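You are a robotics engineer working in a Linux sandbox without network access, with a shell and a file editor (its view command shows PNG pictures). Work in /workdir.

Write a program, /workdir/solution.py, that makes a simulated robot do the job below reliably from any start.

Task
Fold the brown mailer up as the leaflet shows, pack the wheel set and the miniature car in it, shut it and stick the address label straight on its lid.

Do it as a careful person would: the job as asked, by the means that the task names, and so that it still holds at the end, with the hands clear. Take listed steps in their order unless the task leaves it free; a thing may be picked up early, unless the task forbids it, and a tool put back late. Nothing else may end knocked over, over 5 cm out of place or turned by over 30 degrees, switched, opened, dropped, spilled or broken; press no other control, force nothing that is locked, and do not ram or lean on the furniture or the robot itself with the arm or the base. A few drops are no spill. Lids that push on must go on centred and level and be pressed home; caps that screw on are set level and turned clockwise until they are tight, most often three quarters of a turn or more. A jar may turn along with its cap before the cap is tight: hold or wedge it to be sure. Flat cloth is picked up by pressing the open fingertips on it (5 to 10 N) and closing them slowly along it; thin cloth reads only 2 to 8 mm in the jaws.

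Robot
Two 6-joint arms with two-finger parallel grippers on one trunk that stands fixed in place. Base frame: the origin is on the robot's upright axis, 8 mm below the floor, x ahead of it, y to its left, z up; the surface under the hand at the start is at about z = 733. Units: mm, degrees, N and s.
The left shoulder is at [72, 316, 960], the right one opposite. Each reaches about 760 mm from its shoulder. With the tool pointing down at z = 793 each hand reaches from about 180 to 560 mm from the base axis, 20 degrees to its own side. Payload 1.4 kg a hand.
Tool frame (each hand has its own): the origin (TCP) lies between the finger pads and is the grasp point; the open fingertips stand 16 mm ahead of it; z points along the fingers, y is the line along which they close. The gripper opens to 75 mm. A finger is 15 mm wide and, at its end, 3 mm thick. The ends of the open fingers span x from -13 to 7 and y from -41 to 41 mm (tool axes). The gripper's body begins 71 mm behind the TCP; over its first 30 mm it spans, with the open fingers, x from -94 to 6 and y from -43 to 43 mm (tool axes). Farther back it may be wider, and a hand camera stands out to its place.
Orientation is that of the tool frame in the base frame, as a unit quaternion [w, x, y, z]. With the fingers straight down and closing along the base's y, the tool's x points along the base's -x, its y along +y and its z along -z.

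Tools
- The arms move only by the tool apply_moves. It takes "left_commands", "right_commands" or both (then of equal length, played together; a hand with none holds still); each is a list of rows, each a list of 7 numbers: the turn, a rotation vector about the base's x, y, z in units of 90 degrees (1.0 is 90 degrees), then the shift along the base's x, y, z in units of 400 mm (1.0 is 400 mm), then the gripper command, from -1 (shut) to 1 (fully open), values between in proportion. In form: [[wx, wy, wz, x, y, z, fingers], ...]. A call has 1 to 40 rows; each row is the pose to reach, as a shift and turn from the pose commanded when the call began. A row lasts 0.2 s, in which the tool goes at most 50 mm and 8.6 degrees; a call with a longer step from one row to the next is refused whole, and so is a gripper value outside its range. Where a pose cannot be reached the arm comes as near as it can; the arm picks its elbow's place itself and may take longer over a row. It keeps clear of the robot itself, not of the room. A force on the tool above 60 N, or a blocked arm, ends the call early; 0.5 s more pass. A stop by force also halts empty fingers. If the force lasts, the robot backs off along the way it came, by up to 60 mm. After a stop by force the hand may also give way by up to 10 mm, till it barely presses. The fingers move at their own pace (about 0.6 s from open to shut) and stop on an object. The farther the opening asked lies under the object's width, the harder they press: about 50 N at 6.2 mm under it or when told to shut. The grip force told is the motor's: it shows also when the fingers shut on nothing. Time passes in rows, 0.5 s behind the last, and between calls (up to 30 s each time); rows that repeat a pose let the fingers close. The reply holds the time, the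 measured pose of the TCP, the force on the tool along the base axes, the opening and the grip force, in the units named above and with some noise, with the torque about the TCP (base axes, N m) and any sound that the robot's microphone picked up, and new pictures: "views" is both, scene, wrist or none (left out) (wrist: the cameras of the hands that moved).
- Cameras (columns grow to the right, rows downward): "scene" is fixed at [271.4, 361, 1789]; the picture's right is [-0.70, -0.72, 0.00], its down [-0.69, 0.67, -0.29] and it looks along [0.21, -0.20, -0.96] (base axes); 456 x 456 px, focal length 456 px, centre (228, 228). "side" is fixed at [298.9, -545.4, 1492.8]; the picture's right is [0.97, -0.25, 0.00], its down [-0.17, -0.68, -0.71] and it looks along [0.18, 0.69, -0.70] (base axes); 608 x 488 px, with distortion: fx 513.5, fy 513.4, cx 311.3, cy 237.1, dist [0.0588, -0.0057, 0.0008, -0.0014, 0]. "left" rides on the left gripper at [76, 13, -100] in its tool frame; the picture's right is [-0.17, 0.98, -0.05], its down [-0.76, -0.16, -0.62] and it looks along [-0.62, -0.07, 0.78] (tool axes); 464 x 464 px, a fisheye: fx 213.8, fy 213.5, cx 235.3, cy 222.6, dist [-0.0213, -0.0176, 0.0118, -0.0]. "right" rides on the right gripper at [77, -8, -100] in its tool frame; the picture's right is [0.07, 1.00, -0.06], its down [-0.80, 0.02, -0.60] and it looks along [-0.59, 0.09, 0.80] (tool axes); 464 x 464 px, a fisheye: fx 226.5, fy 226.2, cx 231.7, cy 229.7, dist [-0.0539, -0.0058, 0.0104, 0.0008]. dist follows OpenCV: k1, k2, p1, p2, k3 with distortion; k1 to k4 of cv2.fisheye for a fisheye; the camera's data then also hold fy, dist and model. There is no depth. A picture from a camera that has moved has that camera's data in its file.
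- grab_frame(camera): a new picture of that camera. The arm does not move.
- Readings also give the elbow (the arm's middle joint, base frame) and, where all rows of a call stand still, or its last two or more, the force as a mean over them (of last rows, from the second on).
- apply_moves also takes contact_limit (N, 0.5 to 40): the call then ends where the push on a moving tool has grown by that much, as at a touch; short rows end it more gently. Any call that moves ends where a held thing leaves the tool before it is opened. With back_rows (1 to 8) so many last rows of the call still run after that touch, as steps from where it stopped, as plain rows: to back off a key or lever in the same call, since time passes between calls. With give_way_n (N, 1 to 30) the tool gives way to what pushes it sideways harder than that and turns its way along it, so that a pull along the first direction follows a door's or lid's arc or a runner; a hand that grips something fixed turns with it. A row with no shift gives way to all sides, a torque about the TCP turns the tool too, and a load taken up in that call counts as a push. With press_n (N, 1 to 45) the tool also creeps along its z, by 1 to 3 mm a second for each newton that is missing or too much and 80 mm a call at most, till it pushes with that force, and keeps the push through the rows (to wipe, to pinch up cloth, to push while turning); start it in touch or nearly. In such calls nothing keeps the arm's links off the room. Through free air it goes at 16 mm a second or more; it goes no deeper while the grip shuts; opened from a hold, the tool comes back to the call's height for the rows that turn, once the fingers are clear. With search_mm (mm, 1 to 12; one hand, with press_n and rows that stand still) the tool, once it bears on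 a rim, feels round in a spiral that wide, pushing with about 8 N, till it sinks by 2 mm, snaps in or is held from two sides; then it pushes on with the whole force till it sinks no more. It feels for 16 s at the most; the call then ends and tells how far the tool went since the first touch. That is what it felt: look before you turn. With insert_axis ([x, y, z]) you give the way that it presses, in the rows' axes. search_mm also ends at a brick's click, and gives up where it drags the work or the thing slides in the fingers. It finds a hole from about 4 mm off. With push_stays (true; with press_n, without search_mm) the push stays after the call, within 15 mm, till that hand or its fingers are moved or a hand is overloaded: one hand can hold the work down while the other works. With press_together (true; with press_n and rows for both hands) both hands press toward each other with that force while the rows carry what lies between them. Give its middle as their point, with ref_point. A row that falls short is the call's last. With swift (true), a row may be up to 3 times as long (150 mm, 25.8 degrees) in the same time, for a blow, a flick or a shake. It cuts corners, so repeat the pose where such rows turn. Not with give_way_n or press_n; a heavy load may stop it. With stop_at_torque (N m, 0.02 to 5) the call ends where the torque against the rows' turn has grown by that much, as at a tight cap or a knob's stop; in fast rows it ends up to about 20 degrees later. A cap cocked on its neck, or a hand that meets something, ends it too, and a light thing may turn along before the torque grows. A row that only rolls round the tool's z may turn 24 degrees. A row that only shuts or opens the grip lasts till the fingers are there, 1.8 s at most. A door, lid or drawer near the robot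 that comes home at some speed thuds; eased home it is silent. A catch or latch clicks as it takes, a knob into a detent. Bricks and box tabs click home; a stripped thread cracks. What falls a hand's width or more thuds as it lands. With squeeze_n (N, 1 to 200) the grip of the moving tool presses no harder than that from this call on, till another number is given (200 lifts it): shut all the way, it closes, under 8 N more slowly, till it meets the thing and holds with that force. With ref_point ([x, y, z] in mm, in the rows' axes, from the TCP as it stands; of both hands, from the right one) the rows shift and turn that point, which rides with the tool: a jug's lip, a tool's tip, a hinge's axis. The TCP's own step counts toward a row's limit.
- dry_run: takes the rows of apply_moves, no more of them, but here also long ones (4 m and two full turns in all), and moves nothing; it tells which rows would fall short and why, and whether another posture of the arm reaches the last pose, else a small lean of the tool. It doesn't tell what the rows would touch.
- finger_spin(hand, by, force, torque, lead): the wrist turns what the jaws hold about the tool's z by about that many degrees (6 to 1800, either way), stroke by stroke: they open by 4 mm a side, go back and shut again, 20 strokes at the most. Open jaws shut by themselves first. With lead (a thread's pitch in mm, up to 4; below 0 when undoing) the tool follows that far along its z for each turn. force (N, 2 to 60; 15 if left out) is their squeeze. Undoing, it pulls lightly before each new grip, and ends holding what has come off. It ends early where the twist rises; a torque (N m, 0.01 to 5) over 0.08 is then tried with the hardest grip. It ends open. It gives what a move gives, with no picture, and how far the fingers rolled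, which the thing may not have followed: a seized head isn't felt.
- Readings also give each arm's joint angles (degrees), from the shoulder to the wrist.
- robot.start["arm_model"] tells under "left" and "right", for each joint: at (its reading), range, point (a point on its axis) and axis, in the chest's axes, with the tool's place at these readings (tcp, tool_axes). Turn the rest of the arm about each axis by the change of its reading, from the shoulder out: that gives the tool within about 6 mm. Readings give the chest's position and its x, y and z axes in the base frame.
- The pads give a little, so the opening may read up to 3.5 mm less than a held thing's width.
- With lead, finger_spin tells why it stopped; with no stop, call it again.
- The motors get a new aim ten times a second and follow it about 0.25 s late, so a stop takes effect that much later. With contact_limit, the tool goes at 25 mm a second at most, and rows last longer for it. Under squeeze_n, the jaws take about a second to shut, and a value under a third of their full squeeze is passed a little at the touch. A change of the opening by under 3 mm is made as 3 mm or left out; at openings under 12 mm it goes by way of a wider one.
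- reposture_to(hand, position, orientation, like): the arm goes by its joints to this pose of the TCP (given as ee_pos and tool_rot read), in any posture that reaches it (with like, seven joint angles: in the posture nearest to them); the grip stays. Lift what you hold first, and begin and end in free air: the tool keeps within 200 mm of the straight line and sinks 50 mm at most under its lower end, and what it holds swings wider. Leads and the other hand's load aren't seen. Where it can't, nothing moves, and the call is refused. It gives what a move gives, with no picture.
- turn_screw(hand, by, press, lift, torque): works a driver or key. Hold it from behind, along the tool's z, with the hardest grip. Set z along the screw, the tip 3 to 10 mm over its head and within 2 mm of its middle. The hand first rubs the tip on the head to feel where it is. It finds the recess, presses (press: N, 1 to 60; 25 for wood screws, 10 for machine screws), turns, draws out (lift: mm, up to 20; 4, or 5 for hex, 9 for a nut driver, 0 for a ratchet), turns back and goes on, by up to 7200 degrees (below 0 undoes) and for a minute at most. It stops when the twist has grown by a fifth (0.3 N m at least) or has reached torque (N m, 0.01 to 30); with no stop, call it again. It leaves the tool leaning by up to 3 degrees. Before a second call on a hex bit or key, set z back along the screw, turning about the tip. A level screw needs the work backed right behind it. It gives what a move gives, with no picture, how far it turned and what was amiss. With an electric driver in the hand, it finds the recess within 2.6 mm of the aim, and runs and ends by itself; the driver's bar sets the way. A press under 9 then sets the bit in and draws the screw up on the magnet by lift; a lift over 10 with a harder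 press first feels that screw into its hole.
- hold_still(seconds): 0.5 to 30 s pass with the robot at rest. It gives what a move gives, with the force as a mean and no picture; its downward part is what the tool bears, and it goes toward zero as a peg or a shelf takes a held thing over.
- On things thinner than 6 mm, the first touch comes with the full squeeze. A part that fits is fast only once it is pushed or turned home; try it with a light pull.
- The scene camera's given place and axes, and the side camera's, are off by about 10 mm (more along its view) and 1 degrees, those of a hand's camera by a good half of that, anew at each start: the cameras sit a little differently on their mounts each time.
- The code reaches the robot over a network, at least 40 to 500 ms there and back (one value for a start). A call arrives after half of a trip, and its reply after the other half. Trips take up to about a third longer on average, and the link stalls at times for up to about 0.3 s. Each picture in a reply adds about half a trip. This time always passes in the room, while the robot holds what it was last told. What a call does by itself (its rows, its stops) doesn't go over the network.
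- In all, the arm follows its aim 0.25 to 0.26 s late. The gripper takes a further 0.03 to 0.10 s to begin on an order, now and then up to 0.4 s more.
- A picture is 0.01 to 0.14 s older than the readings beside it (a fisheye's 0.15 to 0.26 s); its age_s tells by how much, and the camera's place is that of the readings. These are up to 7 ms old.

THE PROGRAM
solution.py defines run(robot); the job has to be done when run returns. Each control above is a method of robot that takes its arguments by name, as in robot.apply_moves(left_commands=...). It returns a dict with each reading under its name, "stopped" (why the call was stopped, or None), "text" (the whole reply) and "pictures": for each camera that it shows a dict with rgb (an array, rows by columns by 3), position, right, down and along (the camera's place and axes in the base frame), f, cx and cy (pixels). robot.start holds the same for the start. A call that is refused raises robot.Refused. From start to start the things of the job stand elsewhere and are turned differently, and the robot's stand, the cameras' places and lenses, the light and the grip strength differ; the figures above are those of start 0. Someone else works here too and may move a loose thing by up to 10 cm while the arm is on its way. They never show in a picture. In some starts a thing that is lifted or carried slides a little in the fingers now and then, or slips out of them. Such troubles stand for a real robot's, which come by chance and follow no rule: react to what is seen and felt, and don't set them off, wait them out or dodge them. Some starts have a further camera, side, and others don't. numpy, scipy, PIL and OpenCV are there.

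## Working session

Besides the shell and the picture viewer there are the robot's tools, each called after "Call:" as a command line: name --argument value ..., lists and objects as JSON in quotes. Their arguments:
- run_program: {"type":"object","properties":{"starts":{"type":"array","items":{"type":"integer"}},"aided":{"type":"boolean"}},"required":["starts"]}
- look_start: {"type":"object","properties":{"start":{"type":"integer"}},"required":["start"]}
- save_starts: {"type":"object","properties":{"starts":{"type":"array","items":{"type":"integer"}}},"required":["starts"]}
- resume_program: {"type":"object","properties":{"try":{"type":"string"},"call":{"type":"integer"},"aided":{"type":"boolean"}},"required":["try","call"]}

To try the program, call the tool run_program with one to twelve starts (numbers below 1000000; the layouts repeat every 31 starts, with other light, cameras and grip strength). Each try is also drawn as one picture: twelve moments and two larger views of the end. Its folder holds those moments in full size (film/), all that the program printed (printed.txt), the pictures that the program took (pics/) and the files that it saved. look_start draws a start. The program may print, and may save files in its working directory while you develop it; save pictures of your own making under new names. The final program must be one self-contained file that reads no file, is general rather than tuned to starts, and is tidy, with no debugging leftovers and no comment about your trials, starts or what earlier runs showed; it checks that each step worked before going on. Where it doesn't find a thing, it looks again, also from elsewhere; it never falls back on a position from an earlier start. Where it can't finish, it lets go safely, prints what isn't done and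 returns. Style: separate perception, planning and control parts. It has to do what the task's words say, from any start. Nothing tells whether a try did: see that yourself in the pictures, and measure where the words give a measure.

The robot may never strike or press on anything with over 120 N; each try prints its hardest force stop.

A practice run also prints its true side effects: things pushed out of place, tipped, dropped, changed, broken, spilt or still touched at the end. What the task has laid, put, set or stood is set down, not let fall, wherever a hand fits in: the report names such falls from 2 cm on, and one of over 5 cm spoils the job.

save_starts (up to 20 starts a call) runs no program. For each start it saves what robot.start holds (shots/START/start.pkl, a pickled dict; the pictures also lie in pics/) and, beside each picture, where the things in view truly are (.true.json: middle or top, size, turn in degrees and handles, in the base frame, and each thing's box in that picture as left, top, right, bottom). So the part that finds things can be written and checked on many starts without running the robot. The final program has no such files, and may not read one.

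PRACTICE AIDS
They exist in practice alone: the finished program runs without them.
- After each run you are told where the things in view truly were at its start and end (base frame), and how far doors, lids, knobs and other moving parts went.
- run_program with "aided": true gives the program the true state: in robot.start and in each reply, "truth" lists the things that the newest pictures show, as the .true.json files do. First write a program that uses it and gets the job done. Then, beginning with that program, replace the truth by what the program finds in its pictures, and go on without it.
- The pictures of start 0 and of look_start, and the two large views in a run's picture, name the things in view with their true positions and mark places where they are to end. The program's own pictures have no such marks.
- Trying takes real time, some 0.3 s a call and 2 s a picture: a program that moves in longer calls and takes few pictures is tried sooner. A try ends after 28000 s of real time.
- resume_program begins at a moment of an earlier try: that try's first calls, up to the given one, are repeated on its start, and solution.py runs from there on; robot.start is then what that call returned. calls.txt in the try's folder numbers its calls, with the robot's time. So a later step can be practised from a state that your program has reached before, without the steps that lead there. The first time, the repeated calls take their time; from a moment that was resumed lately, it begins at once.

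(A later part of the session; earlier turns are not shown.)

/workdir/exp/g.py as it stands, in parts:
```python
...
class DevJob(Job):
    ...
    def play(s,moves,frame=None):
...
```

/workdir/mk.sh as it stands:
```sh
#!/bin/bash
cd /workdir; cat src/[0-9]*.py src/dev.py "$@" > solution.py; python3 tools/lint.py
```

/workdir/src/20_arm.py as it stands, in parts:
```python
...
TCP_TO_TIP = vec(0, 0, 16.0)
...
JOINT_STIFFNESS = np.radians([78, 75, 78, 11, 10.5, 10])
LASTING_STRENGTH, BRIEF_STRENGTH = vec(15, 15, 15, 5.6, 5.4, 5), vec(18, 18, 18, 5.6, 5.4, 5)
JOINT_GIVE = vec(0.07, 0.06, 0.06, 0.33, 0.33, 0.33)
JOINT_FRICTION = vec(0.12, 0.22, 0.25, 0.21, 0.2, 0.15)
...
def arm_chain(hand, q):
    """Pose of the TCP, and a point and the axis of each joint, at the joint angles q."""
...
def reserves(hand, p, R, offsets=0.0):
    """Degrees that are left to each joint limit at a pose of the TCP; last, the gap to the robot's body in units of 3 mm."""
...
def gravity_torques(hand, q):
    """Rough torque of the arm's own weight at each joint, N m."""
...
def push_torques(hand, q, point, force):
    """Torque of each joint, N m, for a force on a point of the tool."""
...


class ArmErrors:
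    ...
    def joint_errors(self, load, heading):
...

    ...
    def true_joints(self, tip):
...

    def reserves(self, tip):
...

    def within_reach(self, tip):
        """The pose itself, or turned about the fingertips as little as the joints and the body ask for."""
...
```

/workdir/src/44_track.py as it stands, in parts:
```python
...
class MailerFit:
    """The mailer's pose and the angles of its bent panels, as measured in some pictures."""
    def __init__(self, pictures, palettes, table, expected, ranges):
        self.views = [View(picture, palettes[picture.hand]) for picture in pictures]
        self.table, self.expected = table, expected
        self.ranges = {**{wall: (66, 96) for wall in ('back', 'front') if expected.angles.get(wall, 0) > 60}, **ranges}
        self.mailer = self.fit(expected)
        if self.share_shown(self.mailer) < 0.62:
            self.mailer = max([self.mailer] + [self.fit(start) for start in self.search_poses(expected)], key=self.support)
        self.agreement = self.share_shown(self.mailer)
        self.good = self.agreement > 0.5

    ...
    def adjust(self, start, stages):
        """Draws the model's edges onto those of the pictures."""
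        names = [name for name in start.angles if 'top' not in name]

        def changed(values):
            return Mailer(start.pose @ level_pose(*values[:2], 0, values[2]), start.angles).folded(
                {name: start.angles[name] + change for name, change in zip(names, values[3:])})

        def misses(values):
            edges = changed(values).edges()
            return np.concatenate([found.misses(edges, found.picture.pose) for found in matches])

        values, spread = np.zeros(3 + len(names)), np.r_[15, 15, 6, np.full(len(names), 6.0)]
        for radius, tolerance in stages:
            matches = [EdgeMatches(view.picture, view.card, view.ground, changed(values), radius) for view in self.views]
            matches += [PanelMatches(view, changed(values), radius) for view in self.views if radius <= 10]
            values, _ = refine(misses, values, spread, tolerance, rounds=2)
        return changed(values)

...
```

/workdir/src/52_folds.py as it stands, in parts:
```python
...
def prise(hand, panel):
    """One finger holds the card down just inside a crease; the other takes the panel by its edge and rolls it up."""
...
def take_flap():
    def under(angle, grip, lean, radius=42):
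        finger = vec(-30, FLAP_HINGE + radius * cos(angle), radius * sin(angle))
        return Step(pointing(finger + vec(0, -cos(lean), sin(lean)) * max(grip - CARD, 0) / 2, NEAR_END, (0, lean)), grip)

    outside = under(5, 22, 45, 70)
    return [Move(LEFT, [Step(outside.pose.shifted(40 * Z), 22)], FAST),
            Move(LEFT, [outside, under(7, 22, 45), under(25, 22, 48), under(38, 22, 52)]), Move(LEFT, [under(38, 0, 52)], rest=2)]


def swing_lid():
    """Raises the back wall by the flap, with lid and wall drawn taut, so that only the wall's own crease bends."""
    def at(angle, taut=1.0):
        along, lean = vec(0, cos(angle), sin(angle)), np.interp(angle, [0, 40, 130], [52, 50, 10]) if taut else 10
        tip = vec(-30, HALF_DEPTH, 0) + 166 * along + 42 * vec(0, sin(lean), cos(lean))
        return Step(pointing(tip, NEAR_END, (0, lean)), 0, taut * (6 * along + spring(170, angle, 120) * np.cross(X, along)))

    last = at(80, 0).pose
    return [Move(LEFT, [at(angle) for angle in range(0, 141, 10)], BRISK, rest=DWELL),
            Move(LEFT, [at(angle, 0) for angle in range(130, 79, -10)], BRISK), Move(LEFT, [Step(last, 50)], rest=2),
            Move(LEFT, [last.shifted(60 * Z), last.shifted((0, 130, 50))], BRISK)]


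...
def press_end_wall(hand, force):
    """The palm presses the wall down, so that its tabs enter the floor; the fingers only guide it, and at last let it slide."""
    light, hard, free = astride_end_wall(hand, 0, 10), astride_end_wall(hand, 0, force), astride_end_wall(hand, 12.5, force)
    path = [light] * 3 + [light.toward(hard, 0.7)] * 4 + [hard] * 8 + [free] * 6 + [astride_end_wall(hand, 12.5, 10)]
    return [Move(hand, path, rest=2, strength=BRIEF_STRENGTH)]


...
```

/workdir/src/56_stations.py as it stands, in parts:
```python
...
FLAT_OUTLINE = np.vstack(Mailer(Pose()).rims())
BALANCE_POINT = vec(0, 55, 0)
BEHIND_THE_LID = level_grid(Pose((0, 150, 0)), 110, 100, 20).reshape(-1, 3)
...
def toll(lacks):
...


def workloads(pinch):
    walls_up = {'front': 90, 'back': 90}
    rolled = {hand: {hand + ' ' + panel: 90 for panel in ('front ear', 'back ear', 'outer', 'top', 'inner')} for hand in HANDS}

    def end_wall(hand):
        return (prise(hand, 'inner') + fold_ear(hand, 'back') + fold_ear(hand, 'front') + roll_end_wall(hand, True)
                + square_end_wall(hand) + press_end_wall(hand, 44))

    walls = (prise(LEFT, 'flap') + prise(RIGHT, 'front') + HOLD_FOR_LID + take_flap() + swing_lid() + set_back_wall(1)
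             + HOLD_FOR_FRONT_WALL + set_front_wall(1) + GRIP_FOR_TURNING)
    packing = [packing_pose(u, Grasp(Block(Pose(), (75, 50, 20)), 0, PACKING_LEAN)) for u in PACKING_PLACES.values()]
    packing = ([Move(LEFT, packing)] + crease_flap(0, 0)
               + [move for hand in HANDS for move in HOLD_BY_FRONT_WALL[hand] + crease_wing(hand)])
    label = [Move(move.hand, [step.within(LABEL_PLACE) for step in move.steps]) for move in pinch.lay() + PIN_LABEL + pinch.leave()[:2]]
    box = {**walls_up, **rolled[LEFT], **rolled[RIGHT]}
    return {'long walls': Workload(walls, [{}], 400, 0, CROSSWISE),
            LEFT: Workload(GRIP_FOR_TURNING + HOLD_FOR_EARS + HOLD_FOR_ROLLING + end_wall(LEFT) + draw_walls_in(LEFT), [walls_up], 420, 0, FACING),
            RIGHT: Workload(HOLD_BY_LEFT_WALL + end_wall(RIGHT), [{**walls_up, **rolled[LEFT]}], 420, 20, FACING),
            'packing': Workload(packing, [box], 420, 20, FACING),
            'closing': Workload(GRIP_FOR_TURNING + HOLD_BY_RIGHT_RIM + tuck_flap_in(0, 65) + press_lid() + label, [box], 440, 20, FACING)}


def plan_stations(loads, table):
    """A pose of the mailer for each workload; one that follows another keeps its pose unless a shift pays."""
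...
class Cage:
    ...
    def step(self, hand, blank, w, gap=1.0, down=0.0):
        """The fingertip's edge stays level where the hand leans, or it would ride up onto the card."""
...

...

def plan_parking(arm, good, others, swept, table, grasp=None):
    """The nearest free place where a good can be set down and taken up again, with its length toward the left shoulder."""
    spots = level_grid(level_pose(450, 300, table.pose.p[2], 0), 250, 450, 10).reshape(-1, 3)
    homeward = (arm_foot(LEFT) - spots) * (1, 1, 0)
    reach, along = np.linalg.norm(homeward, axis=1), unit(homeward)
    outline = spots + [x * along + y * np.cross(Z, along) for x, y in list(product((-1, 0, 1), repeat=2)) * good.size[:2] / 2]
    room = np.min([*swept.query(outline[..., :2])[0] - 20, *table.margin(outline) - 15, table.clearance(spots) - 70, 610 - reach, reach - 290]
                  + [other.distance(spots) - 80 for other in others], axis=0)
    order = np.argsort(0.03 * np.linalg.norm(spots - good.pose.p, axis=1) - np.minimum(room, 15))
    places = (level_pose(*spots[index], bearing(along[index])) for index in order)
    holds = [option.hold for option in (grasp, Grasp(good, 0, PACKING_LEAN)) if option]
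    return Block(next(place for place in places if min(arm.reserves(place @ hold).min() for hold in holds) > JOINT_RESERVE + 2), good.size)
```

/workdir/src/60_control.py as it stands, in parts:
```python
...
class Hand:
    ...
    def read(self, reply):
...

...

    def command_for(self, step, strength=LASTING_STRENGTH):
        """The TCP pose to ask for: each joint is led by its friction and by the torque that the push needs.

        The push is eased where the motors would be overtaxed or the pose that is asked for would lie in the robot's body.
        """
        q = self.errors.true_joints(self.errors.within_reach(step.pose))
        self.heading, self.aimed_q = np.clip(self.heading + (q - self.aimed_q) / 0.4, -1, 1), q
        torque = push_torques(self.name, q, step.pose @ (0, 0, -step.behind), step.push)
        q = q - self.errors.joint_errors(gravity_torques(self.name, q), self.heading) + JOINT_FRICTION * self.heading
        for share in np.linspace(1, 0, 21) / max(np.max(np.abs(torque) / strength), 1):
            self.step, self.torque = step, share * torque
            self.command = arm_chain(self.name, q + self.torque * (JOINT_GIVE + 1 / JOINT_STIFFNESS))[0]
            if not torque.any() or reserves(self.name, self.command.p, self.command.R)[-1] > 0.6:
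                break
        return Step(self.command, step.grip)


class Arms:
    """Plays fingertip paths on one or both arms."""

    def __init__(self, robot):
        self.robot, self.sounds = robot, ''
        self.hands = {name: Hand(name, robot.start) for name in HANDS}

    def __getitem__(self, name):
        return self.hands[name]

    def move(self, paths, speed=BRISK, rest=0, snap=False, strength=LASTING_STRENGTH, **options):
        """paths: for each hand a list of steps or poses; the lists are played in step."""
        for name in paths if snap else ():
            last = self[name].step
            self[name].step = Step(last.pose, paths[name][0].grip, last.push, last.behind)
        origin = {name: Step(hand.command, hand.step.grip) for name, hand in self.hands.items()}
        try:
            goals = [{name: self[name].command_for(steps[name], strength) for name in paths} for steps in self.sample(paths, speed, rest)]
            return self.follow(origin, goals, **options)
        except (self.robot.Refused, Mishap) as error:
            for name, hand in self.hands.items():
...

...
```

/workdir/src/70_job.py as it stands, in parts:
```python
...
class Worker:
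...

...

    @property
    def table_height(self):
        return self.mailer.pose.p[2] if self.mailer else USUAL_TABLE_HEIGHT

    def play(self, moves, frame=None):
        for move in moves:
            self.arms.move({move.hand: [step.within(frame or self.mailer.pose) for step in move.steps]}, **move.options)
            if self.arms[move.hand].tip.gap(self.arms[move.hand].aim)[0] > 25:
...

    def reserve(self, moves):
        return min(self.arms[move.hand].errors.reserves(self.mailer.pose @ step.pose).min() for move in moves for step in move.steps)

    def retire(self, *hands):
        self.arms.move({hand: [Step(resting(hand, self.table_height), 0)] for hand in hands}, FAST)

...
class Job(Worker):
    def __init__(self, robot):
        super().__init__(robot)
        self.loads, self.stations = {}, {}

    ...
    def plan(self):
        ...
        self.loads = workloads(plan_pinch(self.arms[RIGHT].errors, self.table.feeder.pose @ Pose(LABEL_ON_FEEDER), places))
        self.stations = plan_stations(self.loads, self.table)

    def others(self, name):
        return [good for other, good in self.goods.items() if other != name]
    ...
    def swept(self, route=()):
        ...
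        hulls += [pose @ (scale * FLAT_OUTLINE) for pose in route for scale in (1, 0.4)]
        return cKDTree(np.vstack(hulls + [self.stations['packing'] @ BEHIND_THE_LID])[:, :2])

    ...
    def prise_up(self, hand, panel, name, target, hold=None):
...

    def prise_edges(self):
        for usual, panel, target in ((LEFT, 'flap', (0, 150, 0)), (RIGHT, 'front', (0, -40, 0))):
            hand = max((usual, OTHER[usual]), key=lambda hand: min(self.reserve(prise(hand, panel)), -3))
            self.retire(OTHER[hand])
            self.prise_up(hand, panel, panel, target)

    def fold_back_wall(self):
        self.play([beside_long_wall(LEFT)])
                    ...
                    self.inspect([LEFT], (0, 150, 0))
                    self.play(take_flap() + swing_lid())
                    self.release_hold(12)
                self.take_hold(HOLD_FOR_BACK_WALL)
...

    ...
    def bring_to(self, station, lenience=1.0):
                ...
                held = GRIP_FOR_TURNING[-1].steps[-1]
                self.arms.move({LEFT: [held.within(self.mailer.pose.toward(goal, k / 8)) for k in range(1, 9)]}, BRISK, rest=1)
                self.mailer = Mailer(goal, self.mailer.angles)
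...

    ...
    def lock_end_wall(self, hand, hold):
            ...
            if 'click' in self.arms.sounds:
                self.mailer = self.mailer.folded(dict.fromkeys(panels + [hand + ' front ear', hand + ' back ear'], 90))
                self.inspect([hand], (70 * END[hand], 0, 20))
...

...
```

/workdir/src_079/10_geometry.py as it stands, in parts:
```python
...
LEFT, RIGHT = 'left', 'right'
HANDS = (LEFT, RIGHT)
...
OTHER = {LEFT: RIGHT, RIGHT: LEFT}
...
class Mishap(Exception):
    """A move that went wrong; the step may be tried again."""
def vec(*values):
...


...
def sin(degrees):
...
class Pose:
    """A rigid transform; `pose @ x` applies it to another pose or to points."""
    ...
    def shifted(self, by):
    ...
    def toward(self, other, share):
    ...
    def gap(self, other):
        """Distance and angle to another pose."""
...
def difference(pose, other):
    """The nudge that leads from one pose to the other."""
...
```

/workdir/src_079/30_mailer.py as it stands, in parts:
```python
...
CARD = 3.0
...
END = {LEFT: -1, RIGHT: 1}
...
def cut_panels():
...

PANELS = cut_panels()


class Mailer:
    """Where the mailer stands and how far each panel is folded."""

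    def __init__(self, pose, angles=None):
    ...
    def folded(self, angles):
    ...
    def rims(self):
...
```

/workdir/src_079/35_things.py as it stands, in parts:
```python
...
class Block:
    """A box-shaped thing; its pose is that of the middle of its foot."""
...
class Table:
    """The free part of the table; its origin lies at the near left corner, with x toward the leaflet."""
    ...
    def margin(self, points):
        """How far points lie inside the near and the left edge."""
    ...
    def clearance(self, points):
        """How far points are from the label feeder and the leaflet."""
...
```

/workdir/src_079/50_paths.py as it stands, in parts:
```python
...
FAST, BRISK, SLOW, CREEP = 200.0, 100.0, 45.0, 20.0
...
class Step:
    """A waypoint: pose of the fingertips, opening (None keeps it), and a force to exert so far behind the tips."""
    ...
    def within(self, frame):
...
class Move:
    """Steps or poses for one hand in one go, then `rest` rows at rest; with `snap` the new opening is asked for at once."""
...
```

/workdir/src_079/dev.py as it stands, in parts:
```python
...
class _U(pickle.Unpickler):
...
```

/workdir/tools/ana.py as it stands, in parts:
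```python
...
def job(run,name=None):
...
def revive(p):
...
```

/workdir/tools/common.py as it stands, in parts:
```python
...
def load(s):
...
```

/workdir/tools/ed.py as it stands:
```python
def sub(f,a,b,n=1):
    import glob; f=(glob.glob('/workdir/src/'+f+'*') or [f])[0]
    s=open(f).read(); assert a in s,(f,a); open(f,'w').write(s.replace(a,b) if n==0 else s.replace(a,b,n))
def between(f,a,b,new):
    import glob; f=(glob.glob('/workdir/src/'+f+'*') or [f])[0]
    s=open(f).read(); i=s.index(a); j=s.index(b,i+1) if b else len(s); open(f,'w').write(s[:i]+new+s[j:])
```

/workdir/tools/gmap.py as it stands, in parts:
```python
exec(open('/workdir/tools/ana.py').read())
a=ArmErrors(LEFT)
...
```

View /tmp/m.png

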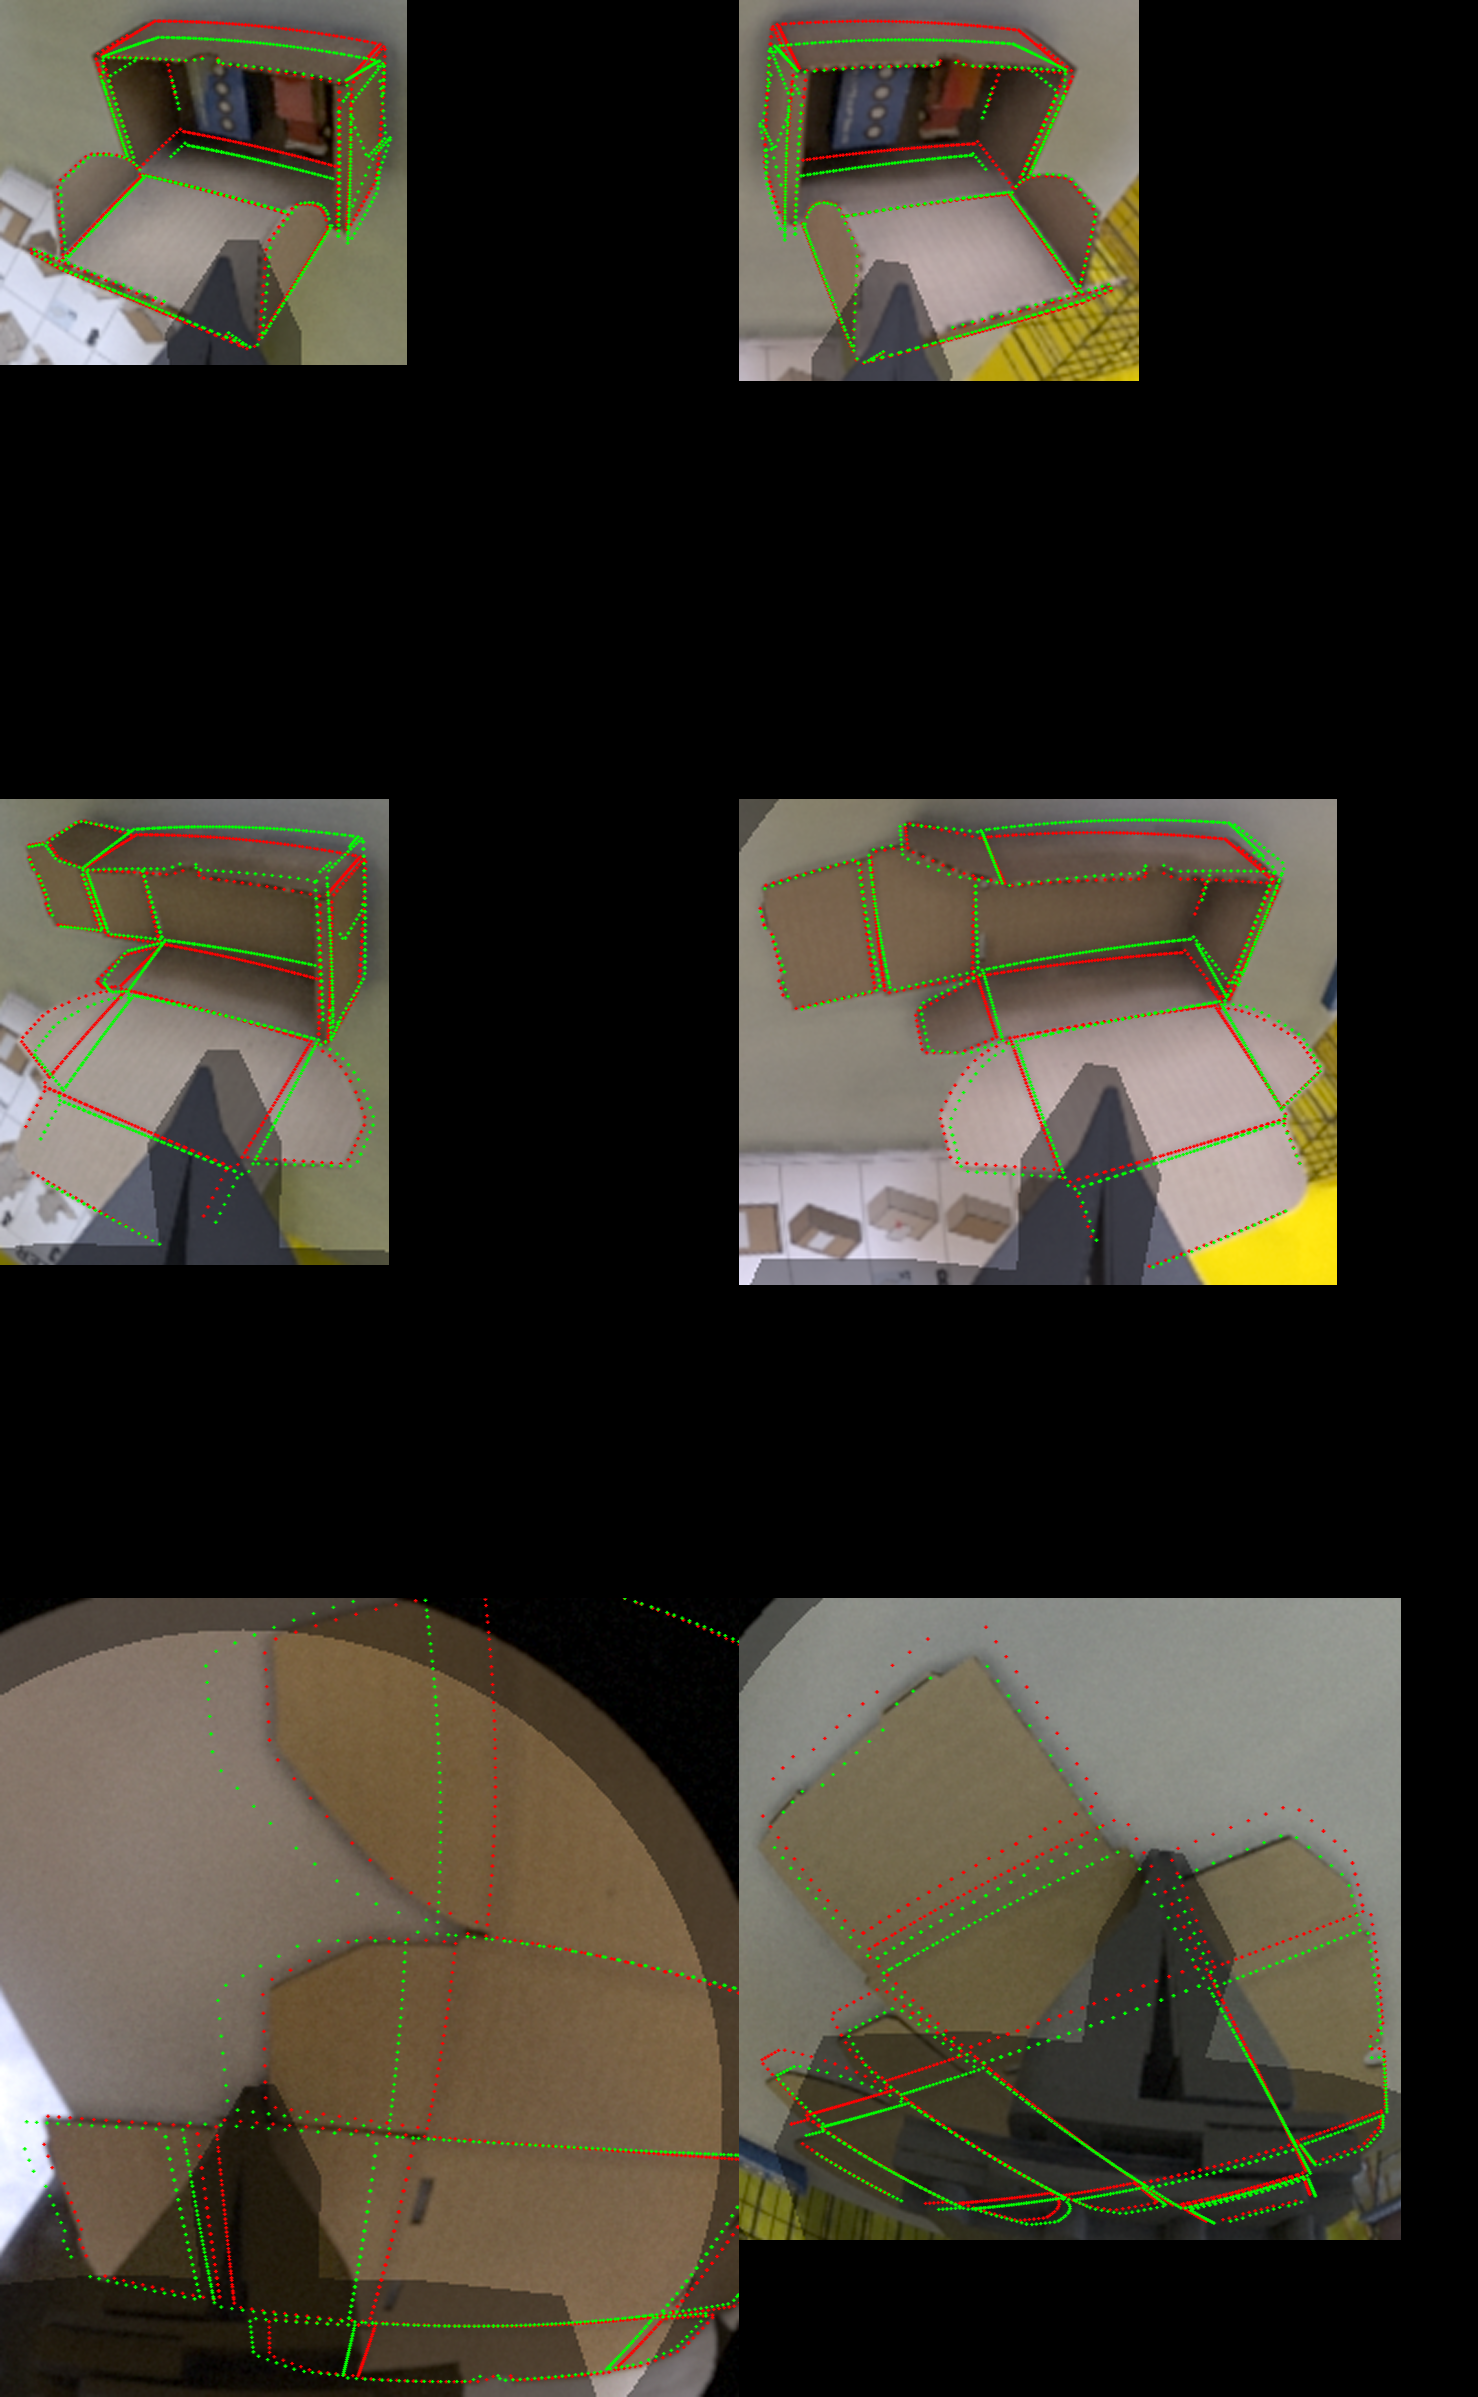

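```bash
cd /workdir && python3 - <<'E'
exec(open('/workdir/tools/ed.py').read())
sub('30_','''    @property
    def lid_lean(self):''','''    @property
    def locked(self):
        """The panels that a locked end wall holds square."""
        return {name for side in END if self.angles.get(side + ' outer', 0) > 80 for name in held_by_tabs(side)}

    @property
    def lid_lean(self):''')
sub('30_','''PANELS = cut_panels()
''','''PANELS = cut_panels()


def held_by_tabs(side):
    return ['back', 'front'] + [side + ' ' + name for name in ('front ear', 'back ear', 'outer', 'top', 'inner')]
''')
sub('44_',"""        self.ranges = {**{wall: (66, 96) for wall in ('back', 'front') if expected.angles.get(wall, 0) > 60}, **ranges}
""","""        loose_walls = [wall for wall in ('back', 'front') if expected.angles.get(wall, 0) > 60 and wall not in expected.locked]
        self.ranges = {**dict.fromkeys(loose_walls, (66, 96)), **ranges}
""")
sub('44_',"if 'top' not in name]","if 'top' not in name and name not in self.expected.locked]")
sub('70_',"dict.fromkeys(panels + [hand + ' front ear', hand + ' back ear'], 90)","dict.fromkeys(held_by_tabs(hand), 89.5)")
sub('56_',"""{hand: {hand + ' ' + panel: 90 for panel in ('front ear', 'back ear', 'outer', 'top', 'inner')} for hand in HANDS}""","""{hand: dict.fromkeys(held_by_tabs(hand), 90) for hand in HANDS}""")
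sub('56_',"{**walls_up, **rolled[LEFT], **rolled[RIGHT]}","{**rolled[LEFT], **rolled[RIGHT]}")
sub('56_',"[{**walls_up, **rolled[LEFT]}]","[rolled[LEFT]]")
# prise with fixed hands
between('70_','    def prise_edges','    def fold_back_wall','''    def prise_edges(self):
        for hand, panel, target in ((LEFT, 'flap', (0, 150, 0)), (RIGHT, 'front', (0, -40, 0))):
            self.retire(OTHER[hand])
            self.prise_up(hand, panel, panel, target)

''')
between('70_','    def reserve(self','    def retire','')
# flap
between('52_',"    outside = under(5, 22, 45, 70)","def swing_lid",'''    outside = under(5, 36, 45, 70)
    return [Move(LEFT, [Step(outside.pose.shifted(40 * Z), 36)], FAST),
            Move(LEFT, [outside, under(7, 36, 45), under(25, 28, 48), under(38, 22, 52)]), Move(LEFT, [under(38, 0, 52)], rest=2)]


''')
sub('70_','''                    self.play(take_flap() + swing_lid())
''','''                    self.play(take_flap())
                    if self.arms[LEFT].width < CARD / 4:
                        raise Mishap('the fingers missed the flap')
                    self.play(swing_lid())
''')
# lead limit
sub('20_',"JOINT_GIVE = ","LASTING_LEAD = 175.0\nJOINT_GIVE = ")
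between('60_','    def command_for','class Arms','''    def command_for(self, step, brief=False):
        """The TCP pose to ask for: each joint is led by its friction and by the torque that the push needs.

        The push is eased where the motors would be overtaxed or the pose that is asked for would lie in the robot's body.
        """
        q = self.errors.true_joints(self.errors.within_reach(step.pose))
        self.heading, self.aimed_q = np.clip(self.heading + (q - self.aimed_q) / 0.4, -1, 1), q
        torque = push_torques(self.name, q, step.pose @ (0, 0, -step.behind), step.push)
        q = q - self.errors.joint_errors(gravity_torques(self.name, q), self.heading) + JOINT_FRICTION * self.heading
        for share in np.linspace(1, 0, 21) / max(np.max(np.abs(torque) / (BRIEF_STRENGTH if brief else LASTING_STRENGTH)), 1):
            self.step, self.torque = step, share * torque
            self.command = arm_chain(self.name, q + self.torque * (JOINT_GIVE + 1 / JOINT_STIFFNESS))[0]
            bearable = brief or np.linalg.norm(self.command.p - step.pose @ -TCP_TO_TIP) < LASTING_LEAD
            if not torque.any() or (bearable and reserves(self.name, self.command.p, self.command.R)[-1] > 0.6):
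                break
        return Step(self.command, step.grip)


''')
sub('60_',"snap=False, strength=LASTING_STRENGTH,","snap=False, brief=False,")
sub('60_',"command_for(steps[name], strength)","command_for(steps[name], brief)")
sub('52_',"strength=BRIEF_STRENGTH","brief=True")
# turning the box
sub('56_','''def plan_parking(''','''def plan_turn(mailer, goal, table):
    """Poses that lead the box to a goal, in an arc if that keeps its flaps off the feeder and the leaflet."""
    outline = np.vstack(Mailer(Pose(), mailer.angles).rims())

    def route(bulge):
        return [mailer.pose.toward(goal, share).shifted(sin(180 * share) * bulge) for share in np.arange(1, 13) / 12]

    def cost(bulge):
        lacks = [lack for pose in route(bulge) for lack in (30 - table.clearance(pose @ outline).min(), 70 - table.margin(pose.p), 370 - pose.p[0])]
        return toll(lacks) + np.linalg.norm(bulge) / 20

    return route(min((vec(x, y, 0) for x in range(-60, 41, 20) for y in range(-100, 141, 20)), key=cost))


def plan_parking(''')
sub('70_',"[held.within(self.mailer.pose.toward(goal, k / 8)) for k in range(1, 9)]","[held.within(pose) for pose in plan_turn(self.mailer, goal, self.table)]")
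sub('70_',"""        return cKDTree(np.vstack(hulls + [""","""        hulls += [pose @ FLAT_OUTLINE[np.abs(FLAT_OUTLINE[:, 1]) < 60] for pose in self.quarter_turn]
        return cKDTree(np.vstack(hulls + [""")
sub('70_',"""        self.stations = plan_stations(self.loads, self.table)
""","""        self.stations = plan_stations(self.loads, self.table)
        self.quarter_turn = plan_turn(Mailer(self.stations['long walls'], WALLS_UP), self.stations[LEFT], self.table)
""")
sub('70_',"self.loads, self.stations = {}, {}","self.loads, self.stations, self.quarter_turn = {}, {}, []")
sub('56_',"    walls_up = {'front': 90, 'back': 90}\n","")
sub('56_',"[walls_up]","[WALLS_UP]")
sub('56_',"BALANCE_POINT = ","WALLS_UP = {'front': 90, 'back': 90}\nBALANCE_POINT = ")
E
./mk.sh exp/g.py; cat > tools/tfit.py <<'E'
exec(open('/workdir/tools/ana.py').read())
def loadfit(f):
    P,pal,exp,rng,true=_U(open(f,'rb')).load(); exp=exp.folded(dict.fromkeys(exp.locked,89.5)); return [revive(p) for p in P],pal,exp,rng,true
exec(os.environ.get('P',''))
def one(f):
    P,pal,exp,rng,true=loadfit(f)
    if not true or true.pose.gap(exp.pose)[0]>150 or not eval(os.environ.get('IF','exp.angles')): return None
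    F=MailerFit(P,pal,Table(Pose((150,520,727)),900,Block(Pose(),(1,1,1))),exp,rng); d=difference(true.pose,F.mailer.pose)[[0,1,5]]
    return f[5:-4].replace('start','').replace('/fit',''),F.agreement,d
if sys.argv[0].endswith('tfit.py'):
    from multiprocessing import Pool
    R=[r for r in Pool(2).map(one,sorted(f for a in sys.argv[1:] for f in glob.glob(f'runs/{a}*/fit_*.pkl'))) if r]
    print(len(R),'rms',np.sqrt(np.mean([r[2]**2 for r in R],axis=0)))
    for r in R:
        if np.abs(r[2]).max()>3.3 or r[1]<.58: print(r[0],'%.2f'%r[1],r[2])
E
time python3 tools/tfit.py 089 086; python3 - <<'E'
exec(open('/workdir/tools/ana.py').read())
for run in ('089_start77','089_start63','079_start44','086_start67'):
    J=job(run,'survey'); t=time.time(); J.plan(); print(run,'%.1fs'%(time.time()-t),[(int(p.p[0]),int(p.p[1])) for p in J.quarter_turn[1::2]],min(J.table.clearance(p@FLAT_OUTLINE[np.abs(FLAT_OUTLINE[:, 1]) < 60]).min() for p in J.quarter_turn).round(),
       max(J.arms[RIGHT].errors.within_reach(J.stations['long walls']@s.pose).gap(J.stations['long walls']@s.pose)[1] for m in prise(RIGHT,'front') for s in m.steps).round())
E
```

```text
255 rms [1.2 1.5 0.5]
086_67_238 0.69 [ 3.7 -1.  -0. ]
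086_68_113 0.75 [ 3.7 -0.3  0.1]
086_68_165 0.69 [3.3 0.3 0.2]
086_72_324 0.82 [ 3.5 -2.3 -0.7]
089_74_221 0.53 [-0.6 13.5 -4.3]
089_74_222 0.48 [-1.  12.2 -3.8]
089_start77 7.6s [(390, 156), (375, 194), (370, 200), (375, 167), (390, 103), (410, 20)] 10.0 0.0
089_start63 7.1s [(380, 166), (372, 194), (370, 190), (372, 147), (380, 73), (390, -19)] -3.0 4.0
079_start44 7.3s [(420, 136), (405, 174), (400, 180), (405, 147), (420, 83), (440, 0)] 25.0 6.0
086_start67 7.1s [(400, 63), (385, 78), (380, 80), (385, 65), (400, 36), (420, 0)] 27.0 0.0
real	1m40.908s
user	2m50.531s
sys	0m1.733s
```

```bash
cd /workdir && ls && wc -l src/*.py && cat mk.sh && cat o.sh && cat exp/g.py
```

```text
__pycache__
cal_off.pkl
exp
layouts.pkl
mk.sh
o.sh
o2.sh
old
pics
runs
shots
solution.py
src
src_077
src_079
start0
tools
v
   121 src/10_geometry.py
   138 src/20_arm.py
   123 src/30_mailer.py
    38 src/35_things.py
    93 src/40_camera.py
   140 src/42_fit.py
   105 src/44_track.py
   122 src/46_site.py
    64 src/50_paths.py
   312 src/52_folds.py
   150 src/54_goods.py
   185 src/56_stations.py
   191 src/60_control.py
   616 src/70_job.py
    37 src/base0.py
    93 src/dev.py
    33 src/kin0.py
  2561 total
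#!/bin/bash
cd /workdir; cat src/[0-9]*.py src/dev.py "$@" > solution.py; python3 tools/lint.py
#!/bin/bash
cd /workdir; n=${1:-$(ls -d runs/* | tail -1 | cut -c6-8)}; for d in runs/${n}*; do echo; echo "=== $d"; sed -e 's/^== checkpoint \(.*\) call \([0-9]*\).*/[\1 \2]/' -e '/^calibration/d' -e '/^blank/d' -e 's/File "solution.py", line [0-9]*, in //g' -e 's/  */ /g' -e 's/\[ /[/g' -e '/^#[0-9]* hardest press/d' -e 's/\[fold_/[/; s/\[roll_/[/' $d/out.txt | cut -c1-150 | tail -n ${2:-400} | awk '/^\[/{printf "%s",$0; p=1; next} {if(p)print ""; p=0; print}'; done

LONG={'B':'back','F':'front','lid':'lid','flap':'flap'}
for _n,_s in (('left','l'),('right','r')): LONG.update({_s+'be':_n+' back ear',_s+'fe':_n+' front ear',_s+'O':_n+' outer',_s+'T':_n+' top',_s+'I':_n+' inner',_s+'W':_n+' wing'})
USE_TRUTH=False
class DevJob(Job):
    def __init__(s,robot):
        super().__init__(robot); s.ang={}; s.W=Pose(); s.tb=None; s.nfit=0; s.note()
    def note(s):
        T,a=truth_of(s.robot.moved); s.ang.update(a)
        if 'brown mailer' in T: s.tb=true_box(s.robot.moved); s.tilt=T['brown mailer'].get('tilt',0)
    def play(s,moves,frame=None):
        for m in moves:
            before=dict(s.ang); b=s.tb; super().play([m],frame); s.note(); H=s.arms[m.hand]; R=(frame or s.mailer.pose).R.T
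            ch=' '.join('%s=%.0f'%(k,v) for k,v in s.ang.items() if abs(v-before.get(k,0))>=2); e=R@(H.tip.p-H.aim.p)
            if b and (s.tb.gap(b)[0]>6 or s.tb.gap(b)[1]>3 or s.tilt>2) and not (frame and frame.p[0]>100 and s.tb.gap(frame)[0]<12 and s.tilt<3): ch+=' moved%s t%d'%(difference(b,s.tb)[[0,1,5]].round().astype(int),s.tilt)
            t=truth_of(s.robot.moved)[0].get('address label')
            if t and s.verbose and frame and frame.p[2]>s.table_height+50: ch+=' label%s %.0f t%d'%((frame.inverse()@(s.W@t['centre'])).round().astype(int),t['yaw']+s.W.yaw-frame.yaw,t['tilt'])
            if (ch and s.verbose) or (abs(m.steps[-1].pose.p[0]+15)<.1 and m.steps[-1].push.any() and 40<m.steps[-1].grip<60) or 'moved' in ch or np.abs(e).max()>10: print('   #%d %s%s e%s F%s w%.0f'%(s.robot.n,m.hand[0],m.steps[-1].pose.p.round().astype(int),e.round().astype(int),(-R@H.force).round().astype(int),H.width),ch)
    def calibrate(s,v,d):
        P=super().calibrate(v,d); s.note()
        if s.tb: s.W=s.mailer.pose@s.tb.inverse(); print('blank',s.mailer.pose.p,'%.0f'%s.mailer.pose.yaw,'off',(s.mailer.pose.p-s.tb.p),'%.1f'%s.W.yaw)
        if not s.table: s.dump('survey',P,s.mailer)
        return P
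    def dump(s,name,P,*more):
        Q=[copy(p) for p in P]
        for p in Q: p.rgb=p.rgb.astype(np.uint8); p.tint=p.light=p.clear=None
        with open(name+'.pkl','wb') as f: _P(f).dump((Q,s.palettes,*more))
    def fit(s,P,expected,ranges):
        s.note(); f=super().fit(P,expected,ranges); true=s.tb and Mailer(s.W@s.tb,{LONG[k]:v for k,v in s.ang.items() if abs(v)>=1 or LONG[k] in expected.angles})
        if true: true.pose.p[2]=s.table_height
        s.dump('fit_%03d'%s.robot.n,P,expected,ranges,true)
        if not true: print(' #%d fit %.2f'%(s.robot.n,f.agreement),f.mailer.pose.p[:2],'%.0f'%f.mailer.pose.yaw,*['%s=%.0f'%(k,f.mailer.angles[n]) for k,n in LONG.items() if n in ranges]); return f
        d=difference(true.pose,f.mailer.pose)[[0,1,5]]; off={k:f.mailer.angles.get(n,0) for k,n in LONG.items() if n in ranges and abs(f.mailer.angles[n])>5 and abs(f.mailer.angles[n]-s.ang.get(k,0))>4 or k in truth_of(s.robot.moved)[1] and k[1:] not in 'TI' and abs(f.mailer.angles.get(n,0)-s.ang.get(k,0))>8}
        off={k:v for k,v in off.items() if not (k=='flap' and (s.ang.get(k,0)<0 or s.ang.get('lid',0)>80) or k[1:] in('be','fe') and s.ang.get(k[0]+'O',0)>85)}
        if off or np.abs(d).max()>4 or f.agreement<(.6 if expected.angles else .5): print(' #%d fit %.2f'%(s.robot.n,f.agreement),d.round().astype(int),*['%s=%.0f(%.0f)'%(k,v,s.ang.get(k,0)) for k,v in off.items()])
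        if USE_TRUTH: f=type('F',(),dict(mailer=Mailer(f.mailer.pose if np.abs(d).max()<3 or not expected.angles else true.pose,true.angles),good=True))
        return f
    def locate_good(s,name):
        g=super().locate_good(name); t=truth_of(s.robot.moved)[0].get(name)
        if t and (np.abs((g.pose.p-s.W@t['centre'])[:2]).max()>6 or abs(wrap(g.pose.yaw-t['yaw'],180))>5): print(' #%d'%s.robot.n,name[:5],g.pose.p[:2].round(),'%.0f'%g.pose.yaw,g.size[:2].round(),*(('err',(g.pose.p-s.W@t['centre'])[:2],'%.0f'%wrap(g.pose.yaw-t['yaw'],180)) if t else ()))
        return g
    def survey(s):
        super().survey(); t=s.table; print('table',t.pose.p,'%.0f'%t.pose.yaw,t.depth,'feeder',t.feeder.pose.p[:2],'%.0f'%t.feeder.pose.yaw,'stations',*['%d,%d,%.0f:%.0f'%(*p.p[:2],p.yaw,s.loads[n].cost(p,t)) for n,p in s.stations.items()])
LAST=None
VERBOSE=''.split()
HOLDS=lambda: {**{k:v for k,v in globals().items() if k.startswith(('HOLD_','GRIP_')) and isinstance(v,list)},**HOLD_BY_FRONT_WALL}
@harness
def run(robot):
    name,J=restore(robot); J=J or DevJob(robot); names=[f.__name__ for f in Job.STEPS]
    if name: J.pinch=getattr(J,'pinch',None); J.hold=HOLDS().get(J.hold_name)
    if name=='survey' or name and 'closing' not in J.stations: J.plan()
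    for n in names[names.index(name)+1 if name else 0:]:
        J.verbose=n in VERBOSE; J.do(getattr(type(J),n)); J.hold_name=next((k for k,v in HOLDS().items() if v is J.hold),None); checkpoint(robot,n,J)
        if n==LAST: return
    J.come_clear()
```

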